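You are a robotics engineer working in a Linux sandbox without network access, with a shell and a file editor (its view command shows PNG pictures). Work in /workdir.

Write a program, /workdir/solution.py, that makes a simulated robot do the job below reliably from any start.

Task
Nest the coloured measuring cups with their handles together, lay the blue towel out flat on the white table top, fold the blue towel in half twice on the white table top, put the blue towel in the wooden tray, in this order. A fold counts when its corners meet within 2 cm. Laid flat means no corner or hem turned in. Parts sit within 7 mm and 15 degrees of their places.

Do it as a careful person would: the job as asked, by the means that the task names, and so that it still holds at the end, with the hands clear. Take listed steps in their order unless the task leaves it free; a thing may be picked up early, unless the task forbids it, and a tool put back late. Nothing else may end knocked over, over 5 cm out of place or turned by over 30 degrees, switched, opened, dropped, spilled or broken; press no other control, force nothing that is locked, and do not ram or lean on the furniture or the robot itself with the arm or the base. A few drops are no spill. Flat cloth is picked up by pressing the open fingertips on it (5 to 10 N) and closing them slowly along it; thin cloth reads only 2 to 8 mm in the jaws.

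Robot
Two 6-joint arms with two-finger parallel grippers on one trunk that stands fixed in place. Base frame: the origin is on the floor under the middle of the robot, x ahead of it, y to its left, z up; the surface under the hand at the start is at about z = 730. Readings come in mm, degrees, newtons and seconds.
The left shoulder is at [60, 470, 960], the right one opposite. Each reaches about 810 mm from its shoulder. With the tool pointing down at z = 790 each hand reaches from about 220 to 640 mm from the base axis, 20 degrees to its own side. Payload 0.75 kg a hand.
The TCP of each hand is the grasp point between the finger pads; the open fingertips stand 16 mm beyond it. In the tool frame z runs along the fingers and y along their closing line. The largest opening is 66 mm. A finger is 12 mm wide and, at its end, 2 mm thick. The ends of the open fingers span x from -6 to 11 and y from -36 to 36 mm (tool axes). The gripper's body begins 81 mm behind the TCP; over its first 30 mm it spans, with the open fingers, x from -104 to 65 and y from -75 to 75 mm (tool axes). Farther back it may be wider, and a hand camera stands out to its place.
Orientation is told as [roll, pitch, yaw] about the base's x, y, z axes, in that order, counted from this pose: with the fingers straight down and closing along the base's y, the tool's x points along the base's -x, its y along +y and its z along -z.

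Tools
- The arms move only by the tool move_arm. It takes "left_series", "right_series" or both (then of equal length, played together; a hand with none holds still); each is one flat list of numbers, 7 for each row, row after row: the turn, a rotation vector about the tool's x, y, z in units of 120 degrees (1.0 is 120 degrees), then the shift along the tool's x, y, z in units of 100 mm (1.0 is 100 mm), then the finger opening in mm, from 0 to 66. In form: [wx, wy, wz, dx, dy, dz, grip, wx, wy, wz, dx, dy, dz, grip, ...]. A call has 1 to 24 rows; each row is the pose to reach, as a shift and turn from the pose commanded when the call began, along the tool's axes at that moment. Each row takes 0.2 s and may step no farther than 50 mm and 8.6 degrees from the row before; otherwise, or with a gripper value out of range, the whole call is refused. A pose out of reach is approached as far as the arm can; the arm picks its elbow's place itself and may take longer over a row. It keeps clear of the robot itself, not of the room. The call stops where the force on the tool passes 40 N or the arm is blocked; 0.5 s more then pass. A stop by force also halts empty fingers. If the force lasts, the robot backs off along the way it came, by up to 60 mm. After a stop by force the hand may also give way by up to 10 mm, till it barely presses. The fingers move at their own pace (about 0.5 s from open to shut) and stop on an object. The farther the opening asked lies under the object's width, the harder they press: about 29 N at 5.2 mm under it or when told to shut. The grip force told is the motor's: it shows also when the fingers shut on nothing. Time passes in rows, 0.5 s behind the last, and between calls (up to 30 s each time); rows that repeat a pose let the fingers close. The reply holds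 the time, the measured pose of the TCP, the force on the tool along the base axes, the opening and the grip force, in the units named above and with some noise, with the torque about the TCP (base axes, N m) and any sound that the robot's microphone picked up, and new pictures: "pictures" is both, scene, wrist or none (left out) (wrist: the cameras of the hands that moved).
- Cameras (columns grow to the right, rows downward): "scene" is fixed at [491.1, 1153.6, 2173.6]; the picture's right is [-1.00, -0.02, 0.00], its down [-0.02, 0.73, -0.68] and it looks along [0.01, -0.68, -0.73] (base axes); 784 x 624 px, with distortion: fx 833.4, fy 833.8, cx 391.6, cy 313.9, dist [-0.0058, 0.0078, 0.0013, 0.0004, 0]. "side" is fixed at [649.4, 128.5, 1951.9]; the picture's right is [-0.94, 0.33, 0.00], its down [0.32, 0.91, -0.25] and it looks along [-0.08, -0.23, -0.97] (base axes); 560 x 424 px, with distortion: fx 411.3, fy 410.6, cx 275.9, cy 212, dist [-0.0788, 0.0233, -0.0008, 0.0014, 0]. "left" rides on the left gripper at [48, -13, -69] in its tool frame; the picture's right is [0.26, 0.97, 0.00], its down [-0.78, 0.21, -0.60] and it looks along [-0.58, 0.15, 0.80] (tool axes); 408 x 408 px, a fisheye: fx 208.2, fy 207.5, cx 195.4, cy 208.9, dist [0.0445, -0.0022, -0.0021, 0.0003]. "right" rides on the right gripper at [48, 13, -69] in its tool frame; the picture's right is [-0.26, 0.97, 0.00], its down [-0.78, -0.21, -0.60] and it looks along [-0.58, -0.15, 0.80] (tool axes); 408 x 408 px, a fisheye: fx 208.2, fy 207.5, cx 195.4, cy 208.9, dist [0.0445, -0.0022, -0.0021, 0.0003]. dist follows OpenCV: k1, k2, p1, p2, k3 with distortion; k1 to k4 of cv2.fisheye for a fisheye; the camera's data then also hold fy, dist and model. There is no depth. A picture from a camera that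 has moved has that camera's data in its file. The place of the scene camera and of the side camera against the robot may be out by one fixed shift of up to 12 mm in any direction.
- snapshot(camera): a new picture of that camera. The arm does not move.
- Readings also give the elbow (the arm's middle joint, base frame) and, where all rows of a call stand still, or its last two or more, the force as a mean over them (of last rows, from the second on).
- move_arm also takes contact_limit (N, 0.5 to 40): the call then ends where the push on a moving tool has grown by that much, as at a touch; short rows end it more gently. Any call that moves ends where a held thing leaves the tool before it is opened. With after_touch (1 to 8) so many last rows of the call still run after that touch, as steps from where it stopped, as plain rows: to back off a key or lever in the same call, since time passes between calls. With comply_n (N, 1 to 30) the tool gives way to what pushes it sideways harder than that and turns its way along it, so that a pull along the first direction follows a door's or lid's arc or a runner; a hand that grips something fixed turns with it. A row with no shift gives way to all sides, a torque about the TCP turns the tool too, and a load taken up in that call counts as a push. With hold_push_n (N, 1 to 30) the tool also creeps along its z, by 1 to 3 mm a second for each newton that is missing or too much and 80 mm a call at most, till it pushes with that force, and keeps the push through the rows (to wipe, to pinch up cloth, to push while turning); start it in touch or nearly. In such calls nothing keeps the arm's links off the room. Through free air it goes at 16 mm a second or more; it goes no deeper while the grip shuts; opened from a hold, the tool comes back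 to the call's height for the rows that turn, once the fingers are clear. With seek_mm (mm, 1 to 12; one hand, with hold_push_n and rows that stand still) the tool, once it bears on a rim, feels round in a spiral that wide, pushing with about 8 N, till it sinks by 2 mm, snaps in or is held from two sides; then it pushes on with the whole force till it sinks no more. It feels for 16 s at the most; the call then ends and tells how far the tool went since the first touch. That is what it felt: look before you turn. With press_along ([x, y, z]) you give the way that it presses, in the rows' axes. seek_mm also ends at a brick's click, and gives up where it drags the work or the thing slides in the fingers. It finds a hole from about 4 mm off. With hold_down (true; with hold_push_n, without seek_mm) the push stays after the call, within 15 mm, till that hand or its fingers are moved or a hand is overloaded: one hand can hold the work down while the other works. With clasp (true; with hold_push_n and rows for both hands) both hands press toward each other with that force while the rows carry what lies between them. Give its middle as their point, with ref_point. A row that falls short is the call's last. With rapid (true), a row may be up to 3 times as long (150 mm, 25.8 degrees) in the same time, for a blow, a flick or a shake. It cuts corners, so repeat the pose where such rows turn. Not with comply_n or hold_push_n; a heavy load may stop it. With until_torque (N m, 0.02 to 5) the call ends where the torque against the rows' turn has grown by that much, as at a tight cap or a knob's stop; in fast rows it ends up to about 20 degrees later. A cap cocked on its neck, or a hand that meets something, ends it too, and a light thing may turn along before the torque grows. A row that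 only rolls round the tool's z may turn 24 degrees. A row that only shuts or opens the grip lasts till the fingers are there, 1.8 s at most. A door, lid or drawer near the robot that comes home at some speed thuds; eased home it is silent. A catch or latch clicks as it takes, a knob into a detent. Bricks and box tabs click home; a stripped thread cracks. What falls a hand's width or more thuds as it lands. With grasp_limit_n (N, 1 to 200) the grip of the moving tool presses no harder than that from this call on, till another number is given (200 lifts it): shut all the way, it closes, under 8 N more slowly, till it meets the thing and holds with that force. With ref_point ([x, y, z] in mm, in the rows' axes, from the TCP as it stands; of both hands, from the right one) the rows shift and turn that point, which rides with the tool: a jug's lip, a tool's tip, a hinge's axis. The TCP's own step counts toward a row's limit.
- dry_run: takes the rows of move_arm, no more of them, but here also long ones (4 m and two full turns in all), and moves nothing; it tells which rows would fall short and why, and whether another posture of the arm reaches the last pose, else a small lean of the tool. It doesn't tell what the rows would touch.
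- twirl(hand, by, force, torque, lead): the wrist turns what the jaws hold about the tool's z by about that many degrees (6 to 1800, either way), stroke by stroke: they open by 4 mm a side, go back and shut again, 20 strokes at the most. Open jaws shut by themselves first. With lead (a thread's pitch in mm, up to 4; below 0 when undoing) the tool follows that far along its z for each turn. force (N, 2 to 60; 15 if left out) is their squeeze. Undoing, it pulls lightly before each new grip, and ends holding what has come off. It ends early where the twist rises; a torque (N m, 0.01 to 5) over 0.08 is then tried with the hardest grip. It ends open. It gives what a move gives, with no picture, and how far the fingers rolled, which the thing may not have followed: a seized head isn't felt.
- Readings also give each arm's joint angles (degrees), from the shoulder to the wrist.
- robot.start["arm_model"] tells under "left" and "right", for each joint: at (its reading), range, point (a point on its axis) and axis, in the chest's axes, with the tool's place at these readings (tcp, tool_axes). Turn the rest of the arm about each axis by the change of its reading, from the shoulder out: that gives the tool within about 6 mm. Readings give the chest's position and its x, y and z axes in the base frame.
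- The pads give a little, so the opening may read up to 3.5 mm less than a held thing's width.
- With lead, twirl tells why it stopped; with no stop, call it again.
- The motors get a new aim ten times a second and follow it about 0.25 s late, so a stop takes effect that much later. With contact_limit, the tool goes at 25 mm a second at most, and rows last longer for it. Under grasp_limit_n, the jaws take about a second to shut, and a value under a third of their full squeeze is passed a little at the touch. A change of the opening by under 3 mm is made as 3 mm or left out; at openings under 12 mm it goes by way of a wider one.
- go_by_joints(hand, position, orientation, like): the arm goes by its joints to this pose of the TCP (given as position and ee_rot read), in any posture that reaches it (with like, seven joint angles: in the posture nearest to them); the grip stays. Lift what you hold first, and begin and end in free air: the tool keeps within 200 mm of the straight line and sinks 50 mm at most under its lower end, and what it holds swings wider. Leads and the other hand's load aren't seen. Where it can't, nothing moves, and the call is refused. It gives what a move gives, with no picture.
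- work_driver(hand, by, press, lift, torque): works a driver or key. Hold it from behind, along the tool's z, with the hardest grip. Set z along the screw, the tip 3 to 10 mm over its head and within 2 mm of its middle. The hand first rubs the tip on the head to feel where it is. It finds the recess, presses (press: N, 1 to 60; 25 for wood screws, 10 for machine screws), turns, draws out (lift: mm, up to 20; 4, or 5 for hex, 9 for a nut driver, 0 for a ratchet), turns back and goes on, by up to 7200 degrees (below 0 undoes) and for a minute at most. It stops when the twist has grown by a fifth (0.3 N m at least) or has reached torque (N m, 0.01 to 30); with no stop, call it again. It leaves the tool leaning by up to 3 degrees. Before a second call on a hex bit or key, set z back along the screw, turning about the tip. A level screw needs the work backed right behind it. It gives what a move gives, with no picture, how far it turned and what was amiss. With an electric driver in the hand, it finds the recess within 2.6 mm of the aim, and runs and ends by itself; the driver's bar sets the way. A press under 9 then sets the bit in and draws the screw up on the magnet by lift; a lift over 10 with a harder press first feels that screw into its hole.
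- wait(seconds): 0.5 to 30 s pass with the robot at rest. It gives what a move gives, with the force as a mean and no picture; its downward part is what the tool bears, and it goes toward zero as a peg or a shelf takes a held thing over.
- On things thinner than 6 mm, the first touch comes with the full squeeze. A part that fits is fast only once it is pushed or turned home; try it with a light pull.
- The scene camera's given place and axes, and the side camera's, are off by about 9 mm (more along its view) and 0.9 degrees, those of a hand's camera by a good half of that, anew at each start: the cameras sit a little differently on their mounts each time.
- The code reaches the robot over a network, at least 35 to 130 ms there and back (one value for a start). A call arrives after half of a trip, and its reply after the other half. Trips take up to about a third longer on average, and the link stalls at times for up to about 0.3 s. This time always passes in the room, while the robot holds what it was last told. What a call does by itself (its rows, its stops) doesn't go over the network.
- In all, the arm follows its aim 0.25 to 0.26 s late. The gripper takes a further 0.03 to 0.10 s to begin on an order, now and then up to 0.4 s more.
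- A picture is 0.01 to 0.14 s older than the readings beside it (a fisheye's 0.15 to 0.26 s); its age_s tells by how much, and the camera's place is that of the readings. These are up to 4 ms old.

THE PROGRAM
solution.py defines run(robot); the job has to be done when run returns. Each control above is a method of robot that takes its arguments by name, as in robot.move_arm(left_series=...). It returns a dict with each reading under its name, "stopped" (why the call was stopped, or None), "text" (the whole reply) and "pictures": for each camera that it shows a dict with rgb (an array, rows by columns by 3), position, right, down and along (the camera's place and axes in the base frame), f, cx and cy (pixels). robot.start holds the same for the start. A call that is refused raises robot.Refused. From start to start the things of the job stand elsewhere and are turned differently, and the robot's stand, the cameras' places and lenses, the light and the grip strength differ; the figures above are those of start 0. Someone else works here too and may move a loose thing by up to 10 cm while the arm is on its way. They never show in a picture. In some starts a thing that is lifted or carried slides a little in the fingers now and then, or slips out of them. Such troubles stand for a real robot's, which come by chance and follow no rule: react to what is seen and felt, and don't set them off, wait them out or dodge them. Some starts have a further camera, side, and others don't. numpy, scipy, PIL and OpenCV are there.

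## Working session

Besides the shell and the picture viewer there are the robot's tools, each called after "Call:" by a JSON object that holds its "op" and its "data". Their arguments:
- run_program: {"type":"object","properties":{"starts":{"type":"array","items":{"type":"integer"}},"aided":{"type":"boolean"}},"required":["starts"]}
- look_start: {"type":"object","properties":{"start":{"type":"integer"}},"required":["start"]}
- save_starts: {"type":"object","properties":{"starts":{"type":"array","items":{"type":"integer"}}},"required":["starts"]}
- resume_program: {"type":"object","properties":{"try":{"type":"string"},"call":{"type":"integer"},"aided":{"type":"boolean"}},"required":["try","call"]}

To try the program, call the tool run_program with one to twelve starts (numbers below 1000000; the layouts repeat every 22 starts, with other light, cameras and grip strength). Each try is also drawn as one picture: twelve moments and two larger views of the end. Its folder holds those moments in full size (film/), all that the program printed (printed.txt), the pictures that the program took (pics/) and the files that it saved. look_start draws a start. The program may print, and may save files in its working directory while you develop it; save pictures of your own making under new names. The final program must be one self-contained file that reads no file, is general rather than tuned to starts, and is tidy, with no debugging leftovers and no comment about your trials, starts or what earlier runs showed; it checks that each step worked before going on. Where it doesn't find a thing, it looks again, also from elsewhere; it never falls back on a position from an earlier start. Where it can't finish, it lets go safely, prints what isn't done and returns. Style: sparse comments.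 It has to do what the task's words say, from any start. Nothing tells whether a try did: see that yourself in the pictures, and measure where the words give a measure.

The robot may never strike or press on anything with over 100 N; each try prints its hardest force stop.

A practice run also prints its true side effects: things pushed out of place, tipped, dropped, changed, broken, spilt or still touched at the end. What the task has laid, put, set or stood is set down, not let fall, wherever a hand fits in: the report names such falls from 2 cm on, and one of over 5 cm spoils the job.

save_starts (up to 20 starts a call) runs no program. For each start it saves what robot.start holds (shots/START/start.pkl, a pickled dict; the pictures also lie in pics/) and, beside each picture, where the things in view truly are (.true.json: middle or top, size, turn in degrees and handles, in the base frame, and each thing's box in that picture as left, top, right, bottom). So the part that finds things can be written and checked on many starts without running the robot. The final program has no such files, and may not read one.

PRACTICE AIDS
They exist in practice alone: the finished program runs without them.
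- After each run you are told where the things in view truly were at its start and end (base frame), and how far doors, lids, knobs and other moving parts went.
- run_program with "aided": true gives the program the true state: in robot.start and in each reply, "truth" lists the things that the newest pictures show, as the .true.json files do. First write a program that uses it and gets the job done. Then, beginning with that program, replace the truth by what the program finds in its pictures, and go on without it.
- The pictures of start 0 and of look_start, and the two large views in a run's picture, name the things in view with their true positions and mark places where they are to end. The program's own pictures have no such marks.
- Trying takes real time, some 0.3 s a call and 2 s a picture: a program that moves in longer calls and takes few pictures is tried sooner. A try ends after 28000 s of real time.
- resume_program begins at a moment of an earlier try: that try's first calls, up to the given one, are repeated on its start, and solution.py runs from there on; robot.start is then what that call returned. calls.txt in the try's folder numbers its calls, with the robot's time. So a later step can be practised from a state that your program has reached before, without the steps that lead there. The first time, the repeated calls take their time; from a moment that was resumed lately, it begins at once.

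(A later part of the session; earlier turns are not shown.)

View /workdir/tmp/m.png

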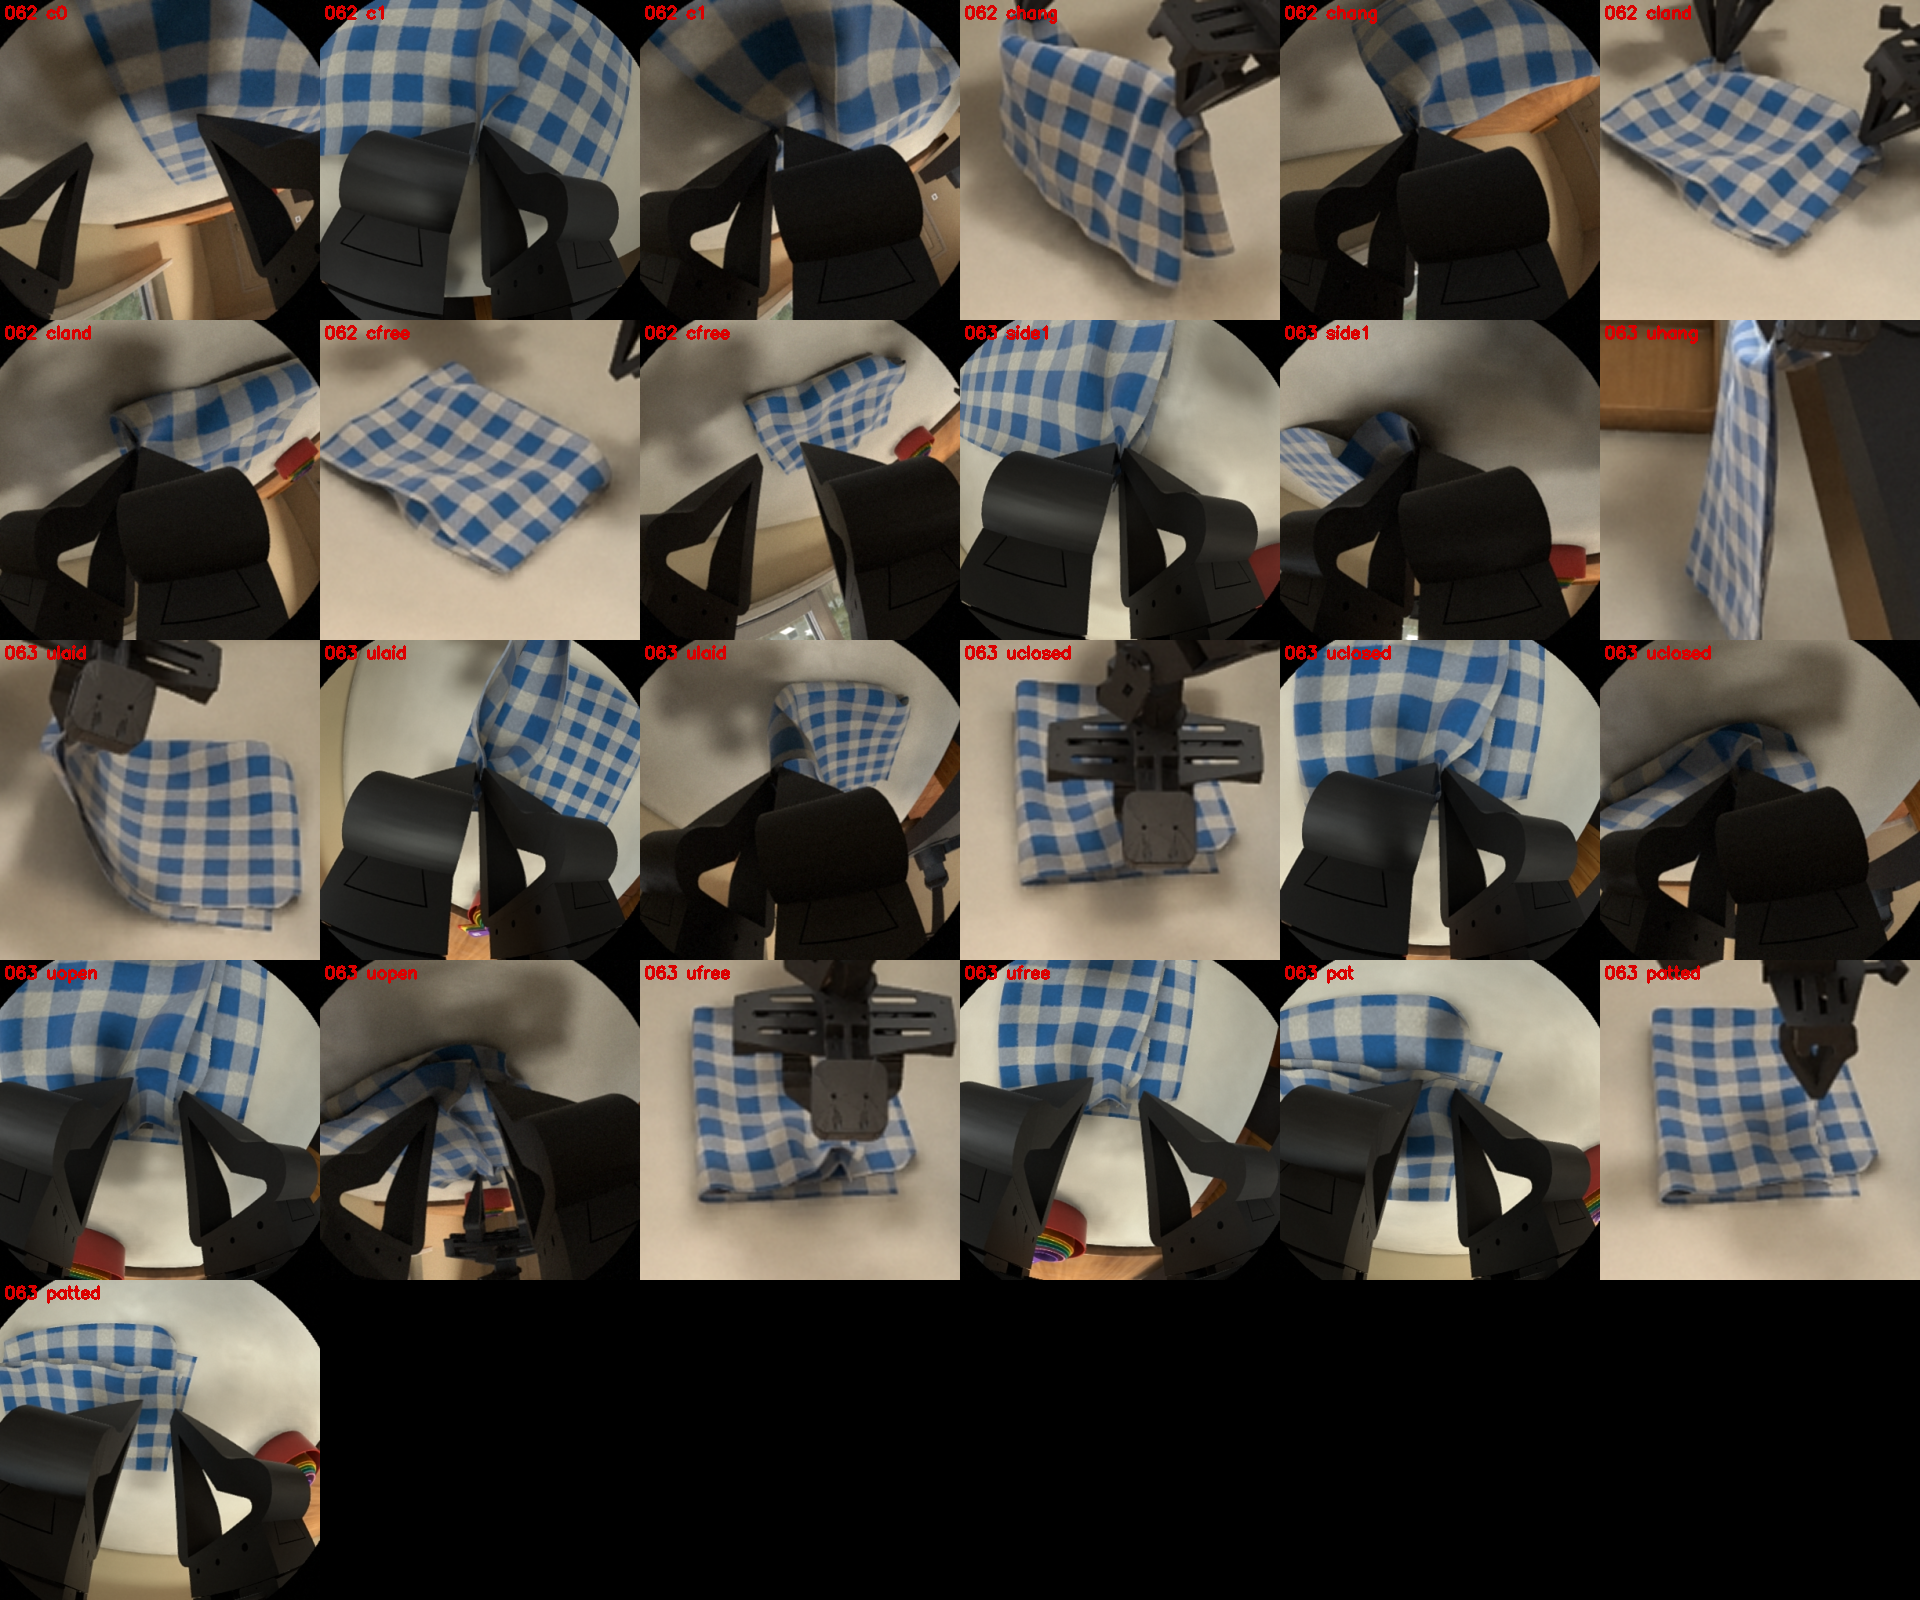

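```bash
cd /workdir; ls; wc -l src/*.py dev/*.py; cat build.py
```

```text
build.py
dev
pics
runs
shots
solution.py
src
src_044
src_046
src_049
src_050
src_054
start0
tmp
   152 src/p1_geom.py
   263 src/p2_arm.py
   349 src/p3_sight.py
   413 src/p4_cups.py
   219 src/p5_cloth.py
   132 src/p6_hands.py
   539 src/p7_towel.py
    25 src/p9_run.py
    30 dev/base0.py
    38 dev/cam0.py
    87 dev/cup0.py
   114 dev/devlib.py
    59 dev/e1.py
    18 dev/e10.py
    14 dev/e11.py
    23 dev/e12.py
    17 dev/e13.py
    19 dev/e14.py
    26 dev/e15.py
    18 dev/e16.py
    17 dev/e17.py
    17 dev/e18.py
    21 dev/e19.py
    54 dev/e2.py
    80 dev/e3.py
    26 dev/e4.py
    13 dev/e5.py
    18 dev/e6.py
    19 dev/e7.py
    16 dev/e8.py
    13 dev/e9.py
    80 dev/exp_base.py
     9 dev/full.py
    39 dev/g1.py
    17 dev/k1.py
    28 dev/kin0.py
  2092 dev/lib.py
    16 dev/mont.py
   189 dev/oldlib.py
     1 dev/styles.py
    33 dev/x1.py
    24 dev/x2.py
   188 dev/ybase.py
  5565 total
import sys,glob
parts=sorted(glob.glob('/workdir/src/p*.py'))
dev=len(sys.argv)>1
if dev: parts=[p for p in parts if 'p9' not in p or '+' in sys.argv]
src=''.join(open(p).read() for p in parts)
if dev: src+=open('/workdir/dev/devlib.py').read()+open(sys.argv[1]).read()
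else: src=''.join(l for l in src.splitlines(True) if '# DEBUG' not in l)
open('/workdir/solution.py','w').write(src.rstrip()+'\n')
open('/workdir/dev/lib.py','w').write(''.join(open(p).read() for p in sorted(glob.glob('/workdir/src/p*.py'))))
```

```bash
cd /workdir; cat src/p7_towel.py
```

```text
# ---------------------------------------------------------------- spreading, folding and stowing the towel

class Fold:
    """A fold made by pinching both ends of its crease, lifting, and laying the doubled towel down again.

    The crease ends up at place, with the cloth trailing toward the given bearing. The hands face each other (1) or
    stand back to back (-1). Stations are distances from place, heights, rolls of the hands, and the share of their
    lean that they keep: a hand that rights itself before the corners have landed makes them curl.
    """

    def __init__(self, opening, push, insets, facing, place, room, trailing, stations):
        self.opening, self.push, self.insets, self.facing = opening, push, insets, facing
        self.place, self.room, self.trailing, self.stations = place, room, trailing, stations


FOLDS = [Fold(50, 6.0, (18, 18), 1, (340, -25), 166, -12,
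              [(190, 230, 10, 1), (270, 225, 15, 1), (250, 202, 15, 1), (215, 190, 15, 1), (185, 173, 15, 1),
               (140, 140, 20, 0.85), (70, 70, 22, 0.5), (20, 10, 25, 0.25)]),
         Fold(66, 9.0, (17, 25), -1, (415, -95), 215, 45,
              [(100, 150, 10, 1), (185, 145, 15, 1), (172, 126, 15, 1), (142, 113, 15, 1), (115, 96, 18, 1),
               (70, 62, 22, 0.9), (20, 12, 22, 0.8)])]
SIZES = [(WIDTH - 7, LENGTH - 7), (LENGTH / 2 - 6, WIDTH - 2), (LENGTH / 2, WIDTH / 2)]
HANG = 262.0


class Towel:
    def __init__(self, rig, cups):
        self.rig, self.cups = rig, cups
        self.sides = {rig.left: 1, rig.right: -1}
        self.tray = self.heights = self.lane = self.near = None
        self.middle = -90.0
        self.laid = []
        self.misses = self.trails = self.lays = 0
        self.scoop = 42, 5, 68, 46, 4  # DEBUG

    # What is where

    def look_at_tray(self, pictures=1):
        """Finds the tray and notes how high things stand on the table. Returns the pictures."""
        rig, arm, views = self.rig, self.rig.right, []
        arm.grip = OPEN
        place = at((450, -470), 0) if self.tray is None else self.tray[:3, 3]
        for aside in ((0, -70), (90, 0), (-90, 0), (0, 150)):
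            bring(rig, {arm: outstretched(arm, fingertips(at(place[:2] + aside, TABLE + 270), 90))})
            views += rig.look(arm)
            tray = find_tray(views)
            if tray is not None:
                self.tray = tray
                if len(views) >= pictures and norm((tray[:3, 3] - place)[:2]) < 45 + 100 * (len(views) > 1):
                    break
        if self.tray is None:
            raise Trouble("the tray is not to be seen")
        outside = (np.abs(carry(inv(self.tray), MAP)[..., :2]) - np.array(TRAY[:2]) / 2).max(-1)
        self.heights = np.float32(np.where(outside > 0, 0, np.where(outside > -12, TRAY[2], TRAY_FLOOR)))
        for cup in self.cups:
            for point, radius in zip(*cup.footprint()):
                self.heights[norm((MAP - point)[..., :2]) < radius] = cup.foot + cup.height - TABLE
        lane, ys = self.heights[:, np.abs(MAP[0, :, 0] - 430) < 150].any(1), MAP[:, 0, 1]
        self.lane = ys[lane & (ys < -90)].max(initial=-400), ys[lane & (ys > -90)].min(initial=220)
        self.middle = np.clip(np.mean(self.lane), -130, -55)
        return views

    def chart(self, *places):
        """Looks down from each of the places, which give a point and a yaw per arm."""
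        views = []
        for place in places:
            for arm in place:
                arm.grip = OPEN
            bring(self.rig, {arm: outstretched(arm, fingertips(at(point, TABLE + 235), yaw)) for arm, (point, yaw) in place.items()})
            views += self.rig.look(*place)
        return Chart(views)

    def scan(self):
        chart = self.chart(*[{arm: ((x, self.middle + 15 + side * aside), -10 * side) for arm, side in self.sides.items()}
                             for x, aside in ((335, 150), (490, 170))])
        self.near = near_edge(chart.views) if self.near is None else self.near
        return chart

    def touches(self, T):
        points = carry(T, HAND)
        heights = on_map(cv2.dilate(self.heights, disc(7)), points[None])[0]
        return ((heights > TRAY_FLOOR) & (points[:, 2] < TABLE + heights + 8)).any()

    # Taking hold and letting go

    def pinch_pose(self, arm, bites, slack=20, flips=(0,)):
        """The easiest pose for one of the pinches, each a point and the bearing of its ridge; or None."""
        options = []
        for rank, (point, yaw) in enumerate(bites):
            point = at(point, TABLE + min(TRAY_FLOOR, on_map(self.heights, point[None, None])[0, 0]))
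            for twist, flip, lean in itertools.product(range(-slack, slack + 1, 10), flips, (0, 10, -10, 20, -20, 28, -28, 35, -35)):
                T = fingertips(point, yaw + twist + flip, lean)
                if strain(arm, T) < 578 and clearance(T) > 0:
                    options.append((15 * rank + abs(lean) + 2 * abs(twist) + 0.1 * flip + 0.6 * max(0, strain(arm, T) - 550), T))
        for _, T in sorted(options, key=lambda option: option[0]):
            qs = [reach_for(arm, shifted(T, UP * h)) for h in (0, 80)]
            if all(q is not None and arm.room(q) > 2 and q[4] > 12 for q in qs) and not self.touches(T):
                return T
        return None

    def bites(self, chart, corner):
        """Pinches at the corner; after a miss they lie farther in and come in the other order."""
        bites = [(point + heading(corner.inward) * 5 * (self.misses % 4), yaw) for point, yaw in chart.bites(corner, PINCH)]
        return bites[::-1] if self.misses % 2 else bites

    def pinch(self, poses):
        rig, arms = self.rig, list(poses)
        hover(rig, poses, PINCH)
        alight(rig, poses)
        rub(rig, arms, 9, PRESS + 1.5 * (self.misses % 3))
        nip(rig, arms)
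        print('   shut', [(arm.name, tip_of(poses[arm]).round(), arm.width, arm.squeeze) for arm in poses])  # DEBUG
        self.misses += 1
        if not all(arm.holds() for arm in arms):
            rub(rig, arms, PINCH)
            raise Trouble("a pinch missed the towel")
        sweep(rig, [{arm: shifted(arm.wanted(), UP * h) for arm in arms} for h in (8, 25, 70)], 35)
        note(rig.robot, 'pinch', w=[(arm.name, arm.width, arm.squeeze) for arm in poses])  # DEBUG
        self.misses = 0

    def withdraw(self, arms):
        """Opens the hands that are low and lifts them clear."""
        arms = [arm for arm in arms if tip_of(arm.wanted())[2] < TABLE + 110]
        if arms:
            self.rig.fingers(arms, PINCH)
            self.rig.follow({arm: [outstretched(arm, shifted(arm.wanted(), UP * h)) for h in (25, 100)] for arm in arms})

    def retried(self, arm, attempt):
        """Lets one hand try up to three times while the other keeps its hold."""
        for retries in (2, 1, 0):
            try:
                return attempt()
            except Trouble as trouble:
                if not retries or not any(other.holds() for other in self.rig.arms if other is not arm):
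                    raise
                print(trouble)
                self.withdraw([arm])

    def let_go(self):
        """Lays down whatever the hands still hold and lifts them clear."""
        rig, paths = self.rig, {}
        holding = [arm for arm in rig.arms if arm.holds()]
        self.withdraw([arm for arm in rig.arms if arm not in holding])
        if len(holding) == 1:
            park(rig, rig.left if holding[0] is rig.right else rig.right)
        for arm in holding:
            spot = tip = tip_of(arm.wanted())
            if tip[2] > TABLE + 130:
                aside = 180 if len(holding) == 2 else 80
                spot = at(tip[:2].clip((320, self.middle - aside), (520, self.middle + aside)), 0)
            low = TABLE + 18 + on_map(cv2.dilate(self.heights, disc(45)), spot[None, None])[0, 0]
            yaw = bearing(arm.wanted()[:3, 1]) - 90
            paths[arm] = [outstretched(arm, fingertips(at(spot, z), yaw)) for z in ((tip[2] + low) / 2, low)]
        if holding:
            rig.follow(paths, step=25)
            self.withdraw(holding)

    # From a heap to a bare hem

    def grab(self, chart):
        """Pinches the heap with the right hand, best by the corner that has trailed. Else the left hand draws it nearer."""
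        rig = self.rig
        corners = sorted(chart.corners, key=lambda corner: corner.tip[1] * (-1 if self.trails else 1) - 20 * corner.square)
        inside = MAP[cv2.erode(chart.mask, disc(20)) > 0][::60]
        spots = [self.bites(chart, corner) for corner in corners]
        spots += [[(point, 45), (point, -45)] for point in inside[norm(inside - rig.right.shoulder).argsort()]]
        for arm, other in (rig.arms[::-1], rig.arms):
            for bites in spots[self.misses // 2:] + spots:
                grasp = self.pinch_pose(arm, bites, 40)
                if grasp is not None:
                    park(rig, other)
                    self.pinch({arm: grasp})
                    if arm is rig.left:
                        sweep(rig, [{arm: outstretched(arm, fingertips(np.array([380, -60, TABLE + 250]), -45))}])
                    return
        raise Trouble("the towel is out of reach")

    def trail(self):
        """Hangs the towel from the right hand and draws it out so that its lowest corner trails. Returns its length."""
        rig, left, right = self.rig, self.rig.left, self.rig.right
        top = np.array([360, 88, TABLE + 535])
        bring(rig, {right: outstretched(right, fingertips(np.array([380, -120, TABLE + 300]), 20, 20, 50))})
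        sweep(rig, [{right: fingertips(top, 60, 80)}], 30)
        left.grip = OPEN
        bring(rig, {left: fingertips(np.array([370, 320, TABLE + 140]), -92, 40)})
        length = hanging_length(rig.look(left)[0], tip_of(right.tool()))
        note(rig.robot, 'hang', length=length, tip=tip_of(right.tool()))  # DEBUG
        scale = np.clip(length + 20, 320, 520)
        sweep(rig, [{right: outstretched(right, fingertips(np.array([x, top[1] - scale * run, TABLE + scale * height]), yaw, 22))}
                    for x, run, height, yaw in ((358, 0.04, 0.94, 65), (355, 0.21, 0.8, 75), (350, 0.58, 0.51, 90), (340, 0.94, 0.21, 90))])
        return length

    def take_end(self):
        """Pinches the trailing corner with the left hand."""
        left = self.rig.left
        chart = self.chart({left: ((310, 0), 0)}, {left: ((390, -60), 0)})
        corner = max(chart.corners, key=lambda corner: corner.tip[1], default=None)
        if corner is None:
            raise Trouble("the towel's lowest corner is not to be seen")
        note(self.rig.robot, 'end', corner=corner.__dict__)  # DEBUG
        grasp = self.pinch_pose(left, self.bites(chart, corner), 40)
        if grasp is None:
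            raise Trouble("the towel's lowest corner is out of reach")
        self.pinch({left: grasp})

    def take_hem(self):
        """Pinches the far end of the long hem that starts in the left hand. Returns the hem, or None if it is covered."""
        right = self.rig.right
        chart = self.chart({right: ((310, self.middle - 150), 10)}, {right: ((350, self.middle - 20), 20)})
        held = at(tip_of(self.rig.left.tool()), TABLE) + 28 * heading(90)
        options = [(chart.hem(held, corner.tip), corner) for corner in chart.corners
                   if 370 < norm(corner.tip - held) < 460 and corner.tip[0] < held[0] - 120]
        score, corner = max(options, key=lambda option: option[0], default=(0, None))
        note(self.rig.robot, 'hem', score=score, held=held, corner=corner and corner.__dict__)  # DEBUG
        grips = self.corner_grips(chart, {right: corner}, corner.tip - held) if score > 0.6 else None
        if grips is None:
            return None
        self.pinch(grips)
        return corner.tip - held

    def double_over(self, chart):
        """Lays the towel out doubled along a diagonal, which bares a long hem, and opens it by that hem."""
        rig, left, right = self.rig, self.rig.left, self.rig.right
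        self.laid = []
        self.grab(chart)
        if not right.holds():
            return self.let_go()
        length = self.trail()
        self.trails += 1
        if length < 395 - 5 * self.trails:
            return self.let_go()
        self.retried(left, self.take_end)
        self.trails = 0

        def pair(x, height, width):
            return {arm: outstretched(arm, fingertips(np.array([x, self.middle - 12 + side * width / 2, TABLE + height]), -90 * side, 10))
                    for arm, side in self.sides.items()}

        width = min(norm(tip_of(left.tool()) - tip_of(right.tool())), 410)
        sweep(rig, [pair(340, 240, width)], 25)
        width = tauten(rig, lambda width: pair(330, 320, width), width, 455, 18)
        self.drape_away(lambda x, height: pair(x, height, width), 235 if width > 385 else HANG)
        self.withdraw([right])
        hem = self.retried(right, self.take_hem)
        return self.withdraw([left]) if hem is None else self.lay_roughly(hem)

    # From a bare hem to a flat towel

    def hems(self, chart):
        """Long hems that lie on top: how promising each is, its corners from the left, and whether it is the near one."""
        found = []
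        for a, b in itertools.permutations(chart.corners, 2):
            if 335 < norm(b.tip - a.tip) < 455 and abs((b.tip - a.tip)[1]) > 200:
                score, near = chart.hem(a.tip, b.tip), b.tip[1] < a.tip[1]
                print('   hem', a.tip[:2], b.tip[:2], round(score, 2), a.square, b.square, round(chart.bulge(a.tip, b.tip)))  # DEBUG
                if score > 0.6:
                    score += 2 * (a.square and b.square) - chart.bulge(a.tip, b.tip) / 20
                    score -= 1.2 * (near == self.laid[-1] if self.laid else not near) + 2.5 * (self.laid[-3:] == [near] * 3)
                    found.append((score, (a, b) if near else (b, a), near))
        return sorted(found, key=lambda option: -option[0])

    @staticmethod
    def crease_lean(arm, point, yaw):
        return next((lean for lean in range(20, 36, 2) if strain(arm, fingertips(point, yaw, lean)) < 556), 36)

    def threshold(self):
        """The least x at which the hands may start to lay the towel away from the robot."""
        return max(self.near - 20, 225)

    def site(self):
        """The middle of the place for the flat towel, and the bearing of its short sides."""
        free, taken = (cv2.distanceTransform(np.uint8(mask), cv2.DIST_L2, 5) * CELL for mask in (self.heights == 0, self.heights > 0))
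        free -= taken
        s, t = np.meshgrid(np.linspace(-WIDTH / 2, WIDTH / 2 + 60, 12), [-LENGTH / 2, LENGTH / 2])
        best = -math.inf, None
        for angle in (-12, -8, -4, 0):
            d, n = heading(angle), heading(angle + 90)
            for x, y in itertools.product(range(390, 461, 10), range(-120, -29, 5)):
                middle = np.array([x, y, TABLE])
                sides = middle + s[..., None] * d + t[..., None] * n
                camera = middle - 110 * d + (LENGTH / 2 + 45) * n
                ends = {arm: middle - side * 126 * d for arm, side in self.sides.items()}
                ends = {arm: fingertips(end, angle, self.crease_lean(arm, end, angle)) for arm, end in ends.items()}
                far_corner = norm((middle + WIDTH / 2 * d + LENGTH / 2 * n - self.rig.left.shoulder)[:2])
                margins = np.array([on_map(free, sides).min(), 15 + on_map(free, camera[None, None]).min(),
                                    sides[..., 0].min() - self.near + 15, max(10, 655 - far_corner),
                                    590 - max(strain(arm, T) for arm, T in ends.items()), 20 + 2 * clearance(ends[self.rig.left]), -45 - y])
                best = max(best, (-np.exp(-margins / 10).sum(), (middle, angle)), key=lambda option: option[0])
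        return best[1]

    def corner_grips(self, chart, corners, hem):
        """Pinches at the corners whose ridges run along the hem between them, or None."""
        poses = {}
        for arm, corner in corners.items():
            bites = sorted(self.bites(chart, corner), key=lambda bite: -abs(heading(bite[1]) @ hem))
            poses[arm] = self.pinch_pose(arm, bites, 30, (0, 180))
        return None if any(T is None for T in poses.values()) else poses

    def holding(self, hem, middle, angle, slack):
        """The distance at which the hands about stretch the hem, and their poses as they carry it across the given place."""
        rig, d, n = self.rig, heading(angle), heading(angle + 90)
        yaws = {arm: side * np.clip(side * (yaw_at(arm, arm.wanted()) + wrap(angle - 90 - bearing(hem))), -170, 100)
                for arm, side in self.sides.items()}

        def pair(s, height, width, tilt=0):
            return {arm: outstretched(arm, tilted(fingertips(middle + s * d + side * width / 2 * n + UP * height, yaws[arm]), tilt, angle))
                    for arm, side in self.sides.items()}

        return norm(tip_of(rig.left.wanted()) - tip_of(rig.right.wanted())) + np.clip(LENGTH - 7 - norm(hem), 0, slack), pair

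    def drape_away(self, pair, hang):
        """Lays hanging cloth down from the table's near edge on. pair gives the hands' poses for an x and a height."""
        start = self.threshold()
        sweep(self.rig, [pair(start, 1.25 * hang)], 30)
        sweep(self.rig, [pair(start + x, height) for x, height in draping(hang, hang + 65)])

    def lay_roughly(self, hem):
        """Lays the towel away from the robot by the corners in the hands, which leaves the other two clean."""
        rig = self.rig
        width, pair = self.holding(hem, np.array([0, self.middle, TABLE]), 0, 10)
        self.laid.append(False)
        self.used = 'rough'  # DEBUG
        sweep(rig, [pair(370, 200, width - 10)], 30)
        width = tauten(rig, lambda width: pair(400, 320, width), width - 6, width + 30, 9)
        self.drape_away(lambda x, height: pair(x, height, width), HANG)
        self.withdraw(rig.arms)

    def lay_flat(self, corners):
        """Lifts the towel by its clean near hem and draws it down toward the robot. Tells whether it could try."""
        rig, poses = self.rig, {}
        for (arm, side), corner in zip(self.sides.items(), corners):
            yaw = corner.inward - 45 * side
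            point = corner.apex + 11 * heading(yaw) + (3 + PINCH / 2 + 2 * (self.misses % 4)) * heading(yaw + 90 * side)
            poses[arm] = self.pinch_pose(arm, [(point, yaw)], 0, (0, 180))
            if poses[arm] is None:
                return False
        self.used = 'F'  # DEBUG
        middle, angle = self.site()
        d, n, hang = heading(angle), heading(angle + 90), WIDTH - PINCH - 6
        self.pinch(poses)
        width, pair = self.holding(corners[1].tip - corners[0].tip, middle, angle, 50)
        self.laid.append(True)
        self.lays += 1
        sweep(rig, [pair(-30, 200, width - 10)], 30)
        width = tauten(rig, lambda width: pair(60, 320, width), width - 6, width + 5, 11)
        start = next(s for s in range(290, 0, -10) if norm((middle + s * d + width / 2 * n - rig.left.shoulder)[:2]) < 735)
        end = WIDTH / 2 - hang
        sweep(rig, [pair(start, 1.2 * hang, width)], 30)
        rig.note(rig.robot.wait(seconds=0.7))
        probe(rig, 'hanging', 'scene')  # DEBUG
        sweep(rig, [pair(start - s, height, width, -30 * np.clip(1.5 - 2 * height / hang, 0, 1))
                    for s, height in draping(hang, start - end + 6)])
        for arm in rig.arms:
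            arm.trim()
        sweep(rig, [pair(end - 6, 10, width, -30), pair(end, 3, width)], 6)
        # The inner fingertips stay put while the outer ones smooth the hem down.
        rub(rig, rig.arms, PINCH + 8, 6, -(PINCH / 2 + 10) * d)
        rise(rig, rig.arms)
        return True

    def spread(self, chart):
        """Takes one step toward a flat towel. A hem that hung free in one lay is clean for the next."""
        if len(self.laid) < 9 and not self.trails and chart.area > 0.4 * LENGTH * WIDTH:
            for _, corners, near in self.hems(chart):
                clean = all(corner.square for corner in corners) and (self.laid or chart.area > 0.9 * LENGTH * WIDTH)
                if near and clean and self.misses % 4 < 3 and self.lay_flat(corners):
                    return
                hem = corners[1].tip - corners[0].tip
                grips = self.corner_grips(chart, dict(zip(self.rig.arms, corners)), hem)
                if grips is not None:
                    self.pinch(grips)
                    return self.lay_roughly(hem)
        return self.double_over(chart)

    def close_up(self, arm, corner):
        """A pose from which the hand's camera sees the corner from near by."""
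        for yaw in np.array([0, -45, 45, -90, 90, -135, 135]) * self.sides[arm]:
            T = outstretched(arm, fingertips(corner - 45 * heading(yaw) + UP * 55, yaw))
            if clearance(T) > 0 and not self.touches(T) and reach_for(arm, T) is not None:
                return T
        return outstretched(arm, fingertips(corner + UP * 135, 0))

    def corner_views(self, box):
        rig, views = self.rig, []
        for corners in ((box[3], box[2]), (box[0], box[1])):
            poses = {arm: self.close_up(arm, corner) for arm, corner in zip(rig.arms, corners)}
            bring(rig, {arm: shifted(T, UP * 60) for arm, T in poses.items()})
            rig.follow({arm: [T] for arm, T in poses.items()})
            views += rig.look(*rig.arms)
            rig.follow({arm: [shifted(T, UP * 60)] for arm, T in poses.items()})
        return views

    def lies_flat(self, chart):
        """A white corner looks blunt from afar, so a doubtful one is looked at from near by."""
        leeway = 2 * max(0, self.lays - 10)
        error, blunt = chart.flaws(*SIZES[0])
        if error > 12 + leeway or blunt > 17 + leeway or chart.area < (0.95 - leeway / 400) * LENGTH * WIDTH:
            return False
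        if abs(bearing(np.diff(chart.rectangle(), axis=0)[0]) + 95) > 25:
            return False
        return blunt < 7 + leeway or Chart(chart.views + self.corner_views(chart.rectangle())).flaws(*SIZES[0])[1] < 8.5 + leeway

    # Folding

    def bar(self, fold, centre, width, trailing, leans, roll=0):
        """The hands' poses at the two ends of a crease."""
        return {arm: tilted(fingertips(centre + side * width / 2 * heading(trailing + 90), trailing - 90 * side * fold.facing,
                                       side * fold.facing * lean), roll, trailing)
                for (arm, side), lean in zip(self.sides.items(), leans)}

    def find_crease(self, chart, fold):
        """Brings the hands over the towel's middle line. Returns its middle, their distance, its normal and their leans."""
        rig, box = self.rig, chart.rectangle()
        ends = np.array([box[0] + box[1], box[2] + box[3]]) / 2
        along = unit(ends[1] - ends[0])
        aside = np.cross(UP, along)
        stripe = math.copysign(6.5, dark_stripe(chart.shade, ends.mean(0) - 35 * along, aside, along))
        ends += np.outer([fold.insets[0], -fold.insets[1]], along)
        width = norm(ends[1] - ends[0])
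        leans = np.array([self.crease_lean(arm, end, bearing(along)) for arm, end in zip(rig.arms, ends)])
        leans[0] = max(leans[0], leans[1] - 3 * fold.facing)
        # The checks, seen from near by, mark the middle line more finely than the outline does.
        hover(rig, self.bar(fold, ends.mean(0), width, bearing(aside), leans), fold.opening)
        shade = mosaic(rig.look(*rig.arms), blueness, TABLE + 2)[0]
        shifts = np.array([dark_stripe(shade, end, aside, way * along) for end, way in zip(ends, (1, -1))]) - stripe
        ends += np.outer(((shifts + CHECKS / 2) % CHECKS - CHECKS / 2).clip(-9, 9), aside)
        note(rig.robot, 'crease', ends=ends, shifts=shifts, stripe=stripe, box=box, leans=leans)  # DEBUG
        return ends.mean(0), width, bearing(ends[1] - ends[0]) + 90, leans

    def pinch_crease(self, poses, fold):
        rig = self.rig
        alight(rig, poses)
        rub(rig, rig.arms, 11, fold.push)
        nip(rig, rig.arms)

    def fold(self, chart, fold):
        """Halves the towel from left to right."""
        rig = self.rig
        middle, width, lying, leans = self.find_crease(chart, fold)
        self.pinch_crease(self.bar(fold, middle, width, lying, leans), fold)
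        probe(rig, 'shut', 'left', 'right')  # DEBUG
        if not all(arm.holds() and arm.width < 15 for arm in rig.arms):
            rub(rig, rig.arms, fold.opening, fold.push)
            rise(rig, rig.arms)
            raise Trouble("the crease did not come up between the fingers")
        d = heading(fold.trailing)
        place = at((fold.place[0], min(fold.place[1], self.lane[1] - fold.room)), TABLE)
        stations = [(middle + UP * h, width + wider, lying, leans, 0) for h, wider in ((10, 0), (40, 2), (fold.stations[0][1] - 12, 4))]
        stations += [(place + s * d + UP * height, width + 4, fold.trailing if k else (lying + fold.trailing) / 2, share * leans, roll)
                     for k, (s, height, roll, share) in enumerate(fold.stations)]
        stations = [{arm: rolled(arm, T, station[2]) for arm, T in self.bar(fold, *station).items()} for station in stations]
        sweep(rig, stations[:5])
        probe(rig, 'hanging', 'scene')  # DEBUG
        sweep(rig, stations[5:], 15)
        probe(rig, 'landed', 'scene')  # DEBUG
        rig.fingers(rig.arms, 24)
        rig.follow({arm: [outstretched(arm, shifted(T, UP * height - s * d)) for s, height in ((22, 14), (34, 70))]
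                    for arm, T in stations[-1].items()}, step=15)

    # Stowing

    def scoop_up(self, box):
        """Takes the folded towel by its short open edge, which clamps all four layers, and lifts it."""
        rig, arm = self.rig, self.rig.right
        depth, push, aside = self.scoop[:3]
        inward = bearing(box[2] - box[1]) + 90
        pin = box[2] + aside * heading(inward + 90) + depth * heading(inward)
        hover(rig, {arm: scooping(pin, inward, OPEN)}, OPEN)
        alight(rig, {arm: scooping(pin, inward, OPEN)})
        openings = steps(OPEN, 14)
        stroke(rig, {arm: [shifted(scooping(pin, inward, opening), UP * 2) for opening in openings]}, openings, push)
        nip(rig, [arm])
        probe(rig, 'scooped', 'right')  # DEBUG
        sweep(rig, [{arm: outstretched(arm, scooping(pin + s * heading(inward) + UP * height, inward, 0))}
                    for s, height in ((0, 12), (10, 70), (50, 160), (70, 235))])
        probe(rig, 'lifted', 'scene')  # DEBUG

    def lay_down(self, middle, inward):
        """Lays the folded towel down as it lay before, around this middle and drawn against the given bearing."""
        rig, arm, d = self.rig, self.rig.right, heading(inward)
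        depth, _, aside, opening, push = self.scoop
        pin, hang = middle - (LENGTH / 4 - depth) * d + (aside - WIDTH / 4) * heading(inward + 90), LENGTH / 2 - depth + 7
        path = [(hang + 20, hang + 55)] + [(hang + 20 - s, height) for s, height in draping(hang, hang + 20)]
        stations = [{arm: rolled(arm, scooping(pin + s * d + UP * height, inward, 0, 10), inward)} for s, height in path]
        sweep(rig, stations[:1])
        probe(rig, 'hanging', 'scene')  # DEBUG
        sweep(rig, stations[1:], 15)
        rig.lower({arm: scooping(pin, inward, 0, 10)}, [12, 3])
        probe(rig, 'landed', 'scene')  # DEBUG
        openings = steps(6, opening)
        stroke(rig, {arm: [shifted(scooping(pin, inward, opening, 10), UP * 3) for opening in openings]}, openings, push)
        rise(rig, [arm], 80)

    def stow(self, box):
        park(self.rig, self.rig.left)
        self.look_at_tray()
        self.scoop_up(box)
        self.lay_down(self.tray[:3, 3], yaw_of(self.tray) + 180 * (self.tray[0, 3] < 485))

    def stowed(self):
        """Tells whether the towel lies folded within the tray, and returns what is seen of it."""
        chart = Chart(self.look_at_tray(2), TABLE + TRAY_FLOOR + 3)
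        inside = chart.whole and (np.abs(carry(inv(self.tray), chart.outline)[:, :2]) < np.array(TRAY[:2]) / 2 - 5).all()
        return inside and self.folded(chart, 2), chart

    @staticmethod
    def folded(chart, folds):
        error, blunt = chart.flaws(*SIZES[folds])
        return error < 15 and blunt < 17

    def finish(self):
        folds = None
        for _ in range(45):
            try:
                if self.tray is None:
                    self.look_at_tray()
                chart = self.scan()
                if not chart.whole:
                    chart = Chart(chart.views + self.look_at_tray(2))
                if not chart.found:
                    raise Trouble("the towel is not to be seen")
                stages = () if folds is None or on_map(self.heights, chart.outline[None]).any() else range(max(folds, 1), min(folds + 2, 3))
                folds = next((stage for stage in stages if self.folded(chart, stage)), None)
                if folds is None and self.lies_flat(chart):
                    folds, self.laid = 0, []
                if folds is None:
                    self.spread(chart)
                elif folds < 2:
                    self.fold(chart, FOLDS[folds])
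                else:
                    self.stow(chart.rectangle())
                    if self.stowed()[0]:
                        return
            except Trouble as trouble:
                print(trouble)
                self.let_go()
        raise Trouble("the towel is not folded in the tray")
```

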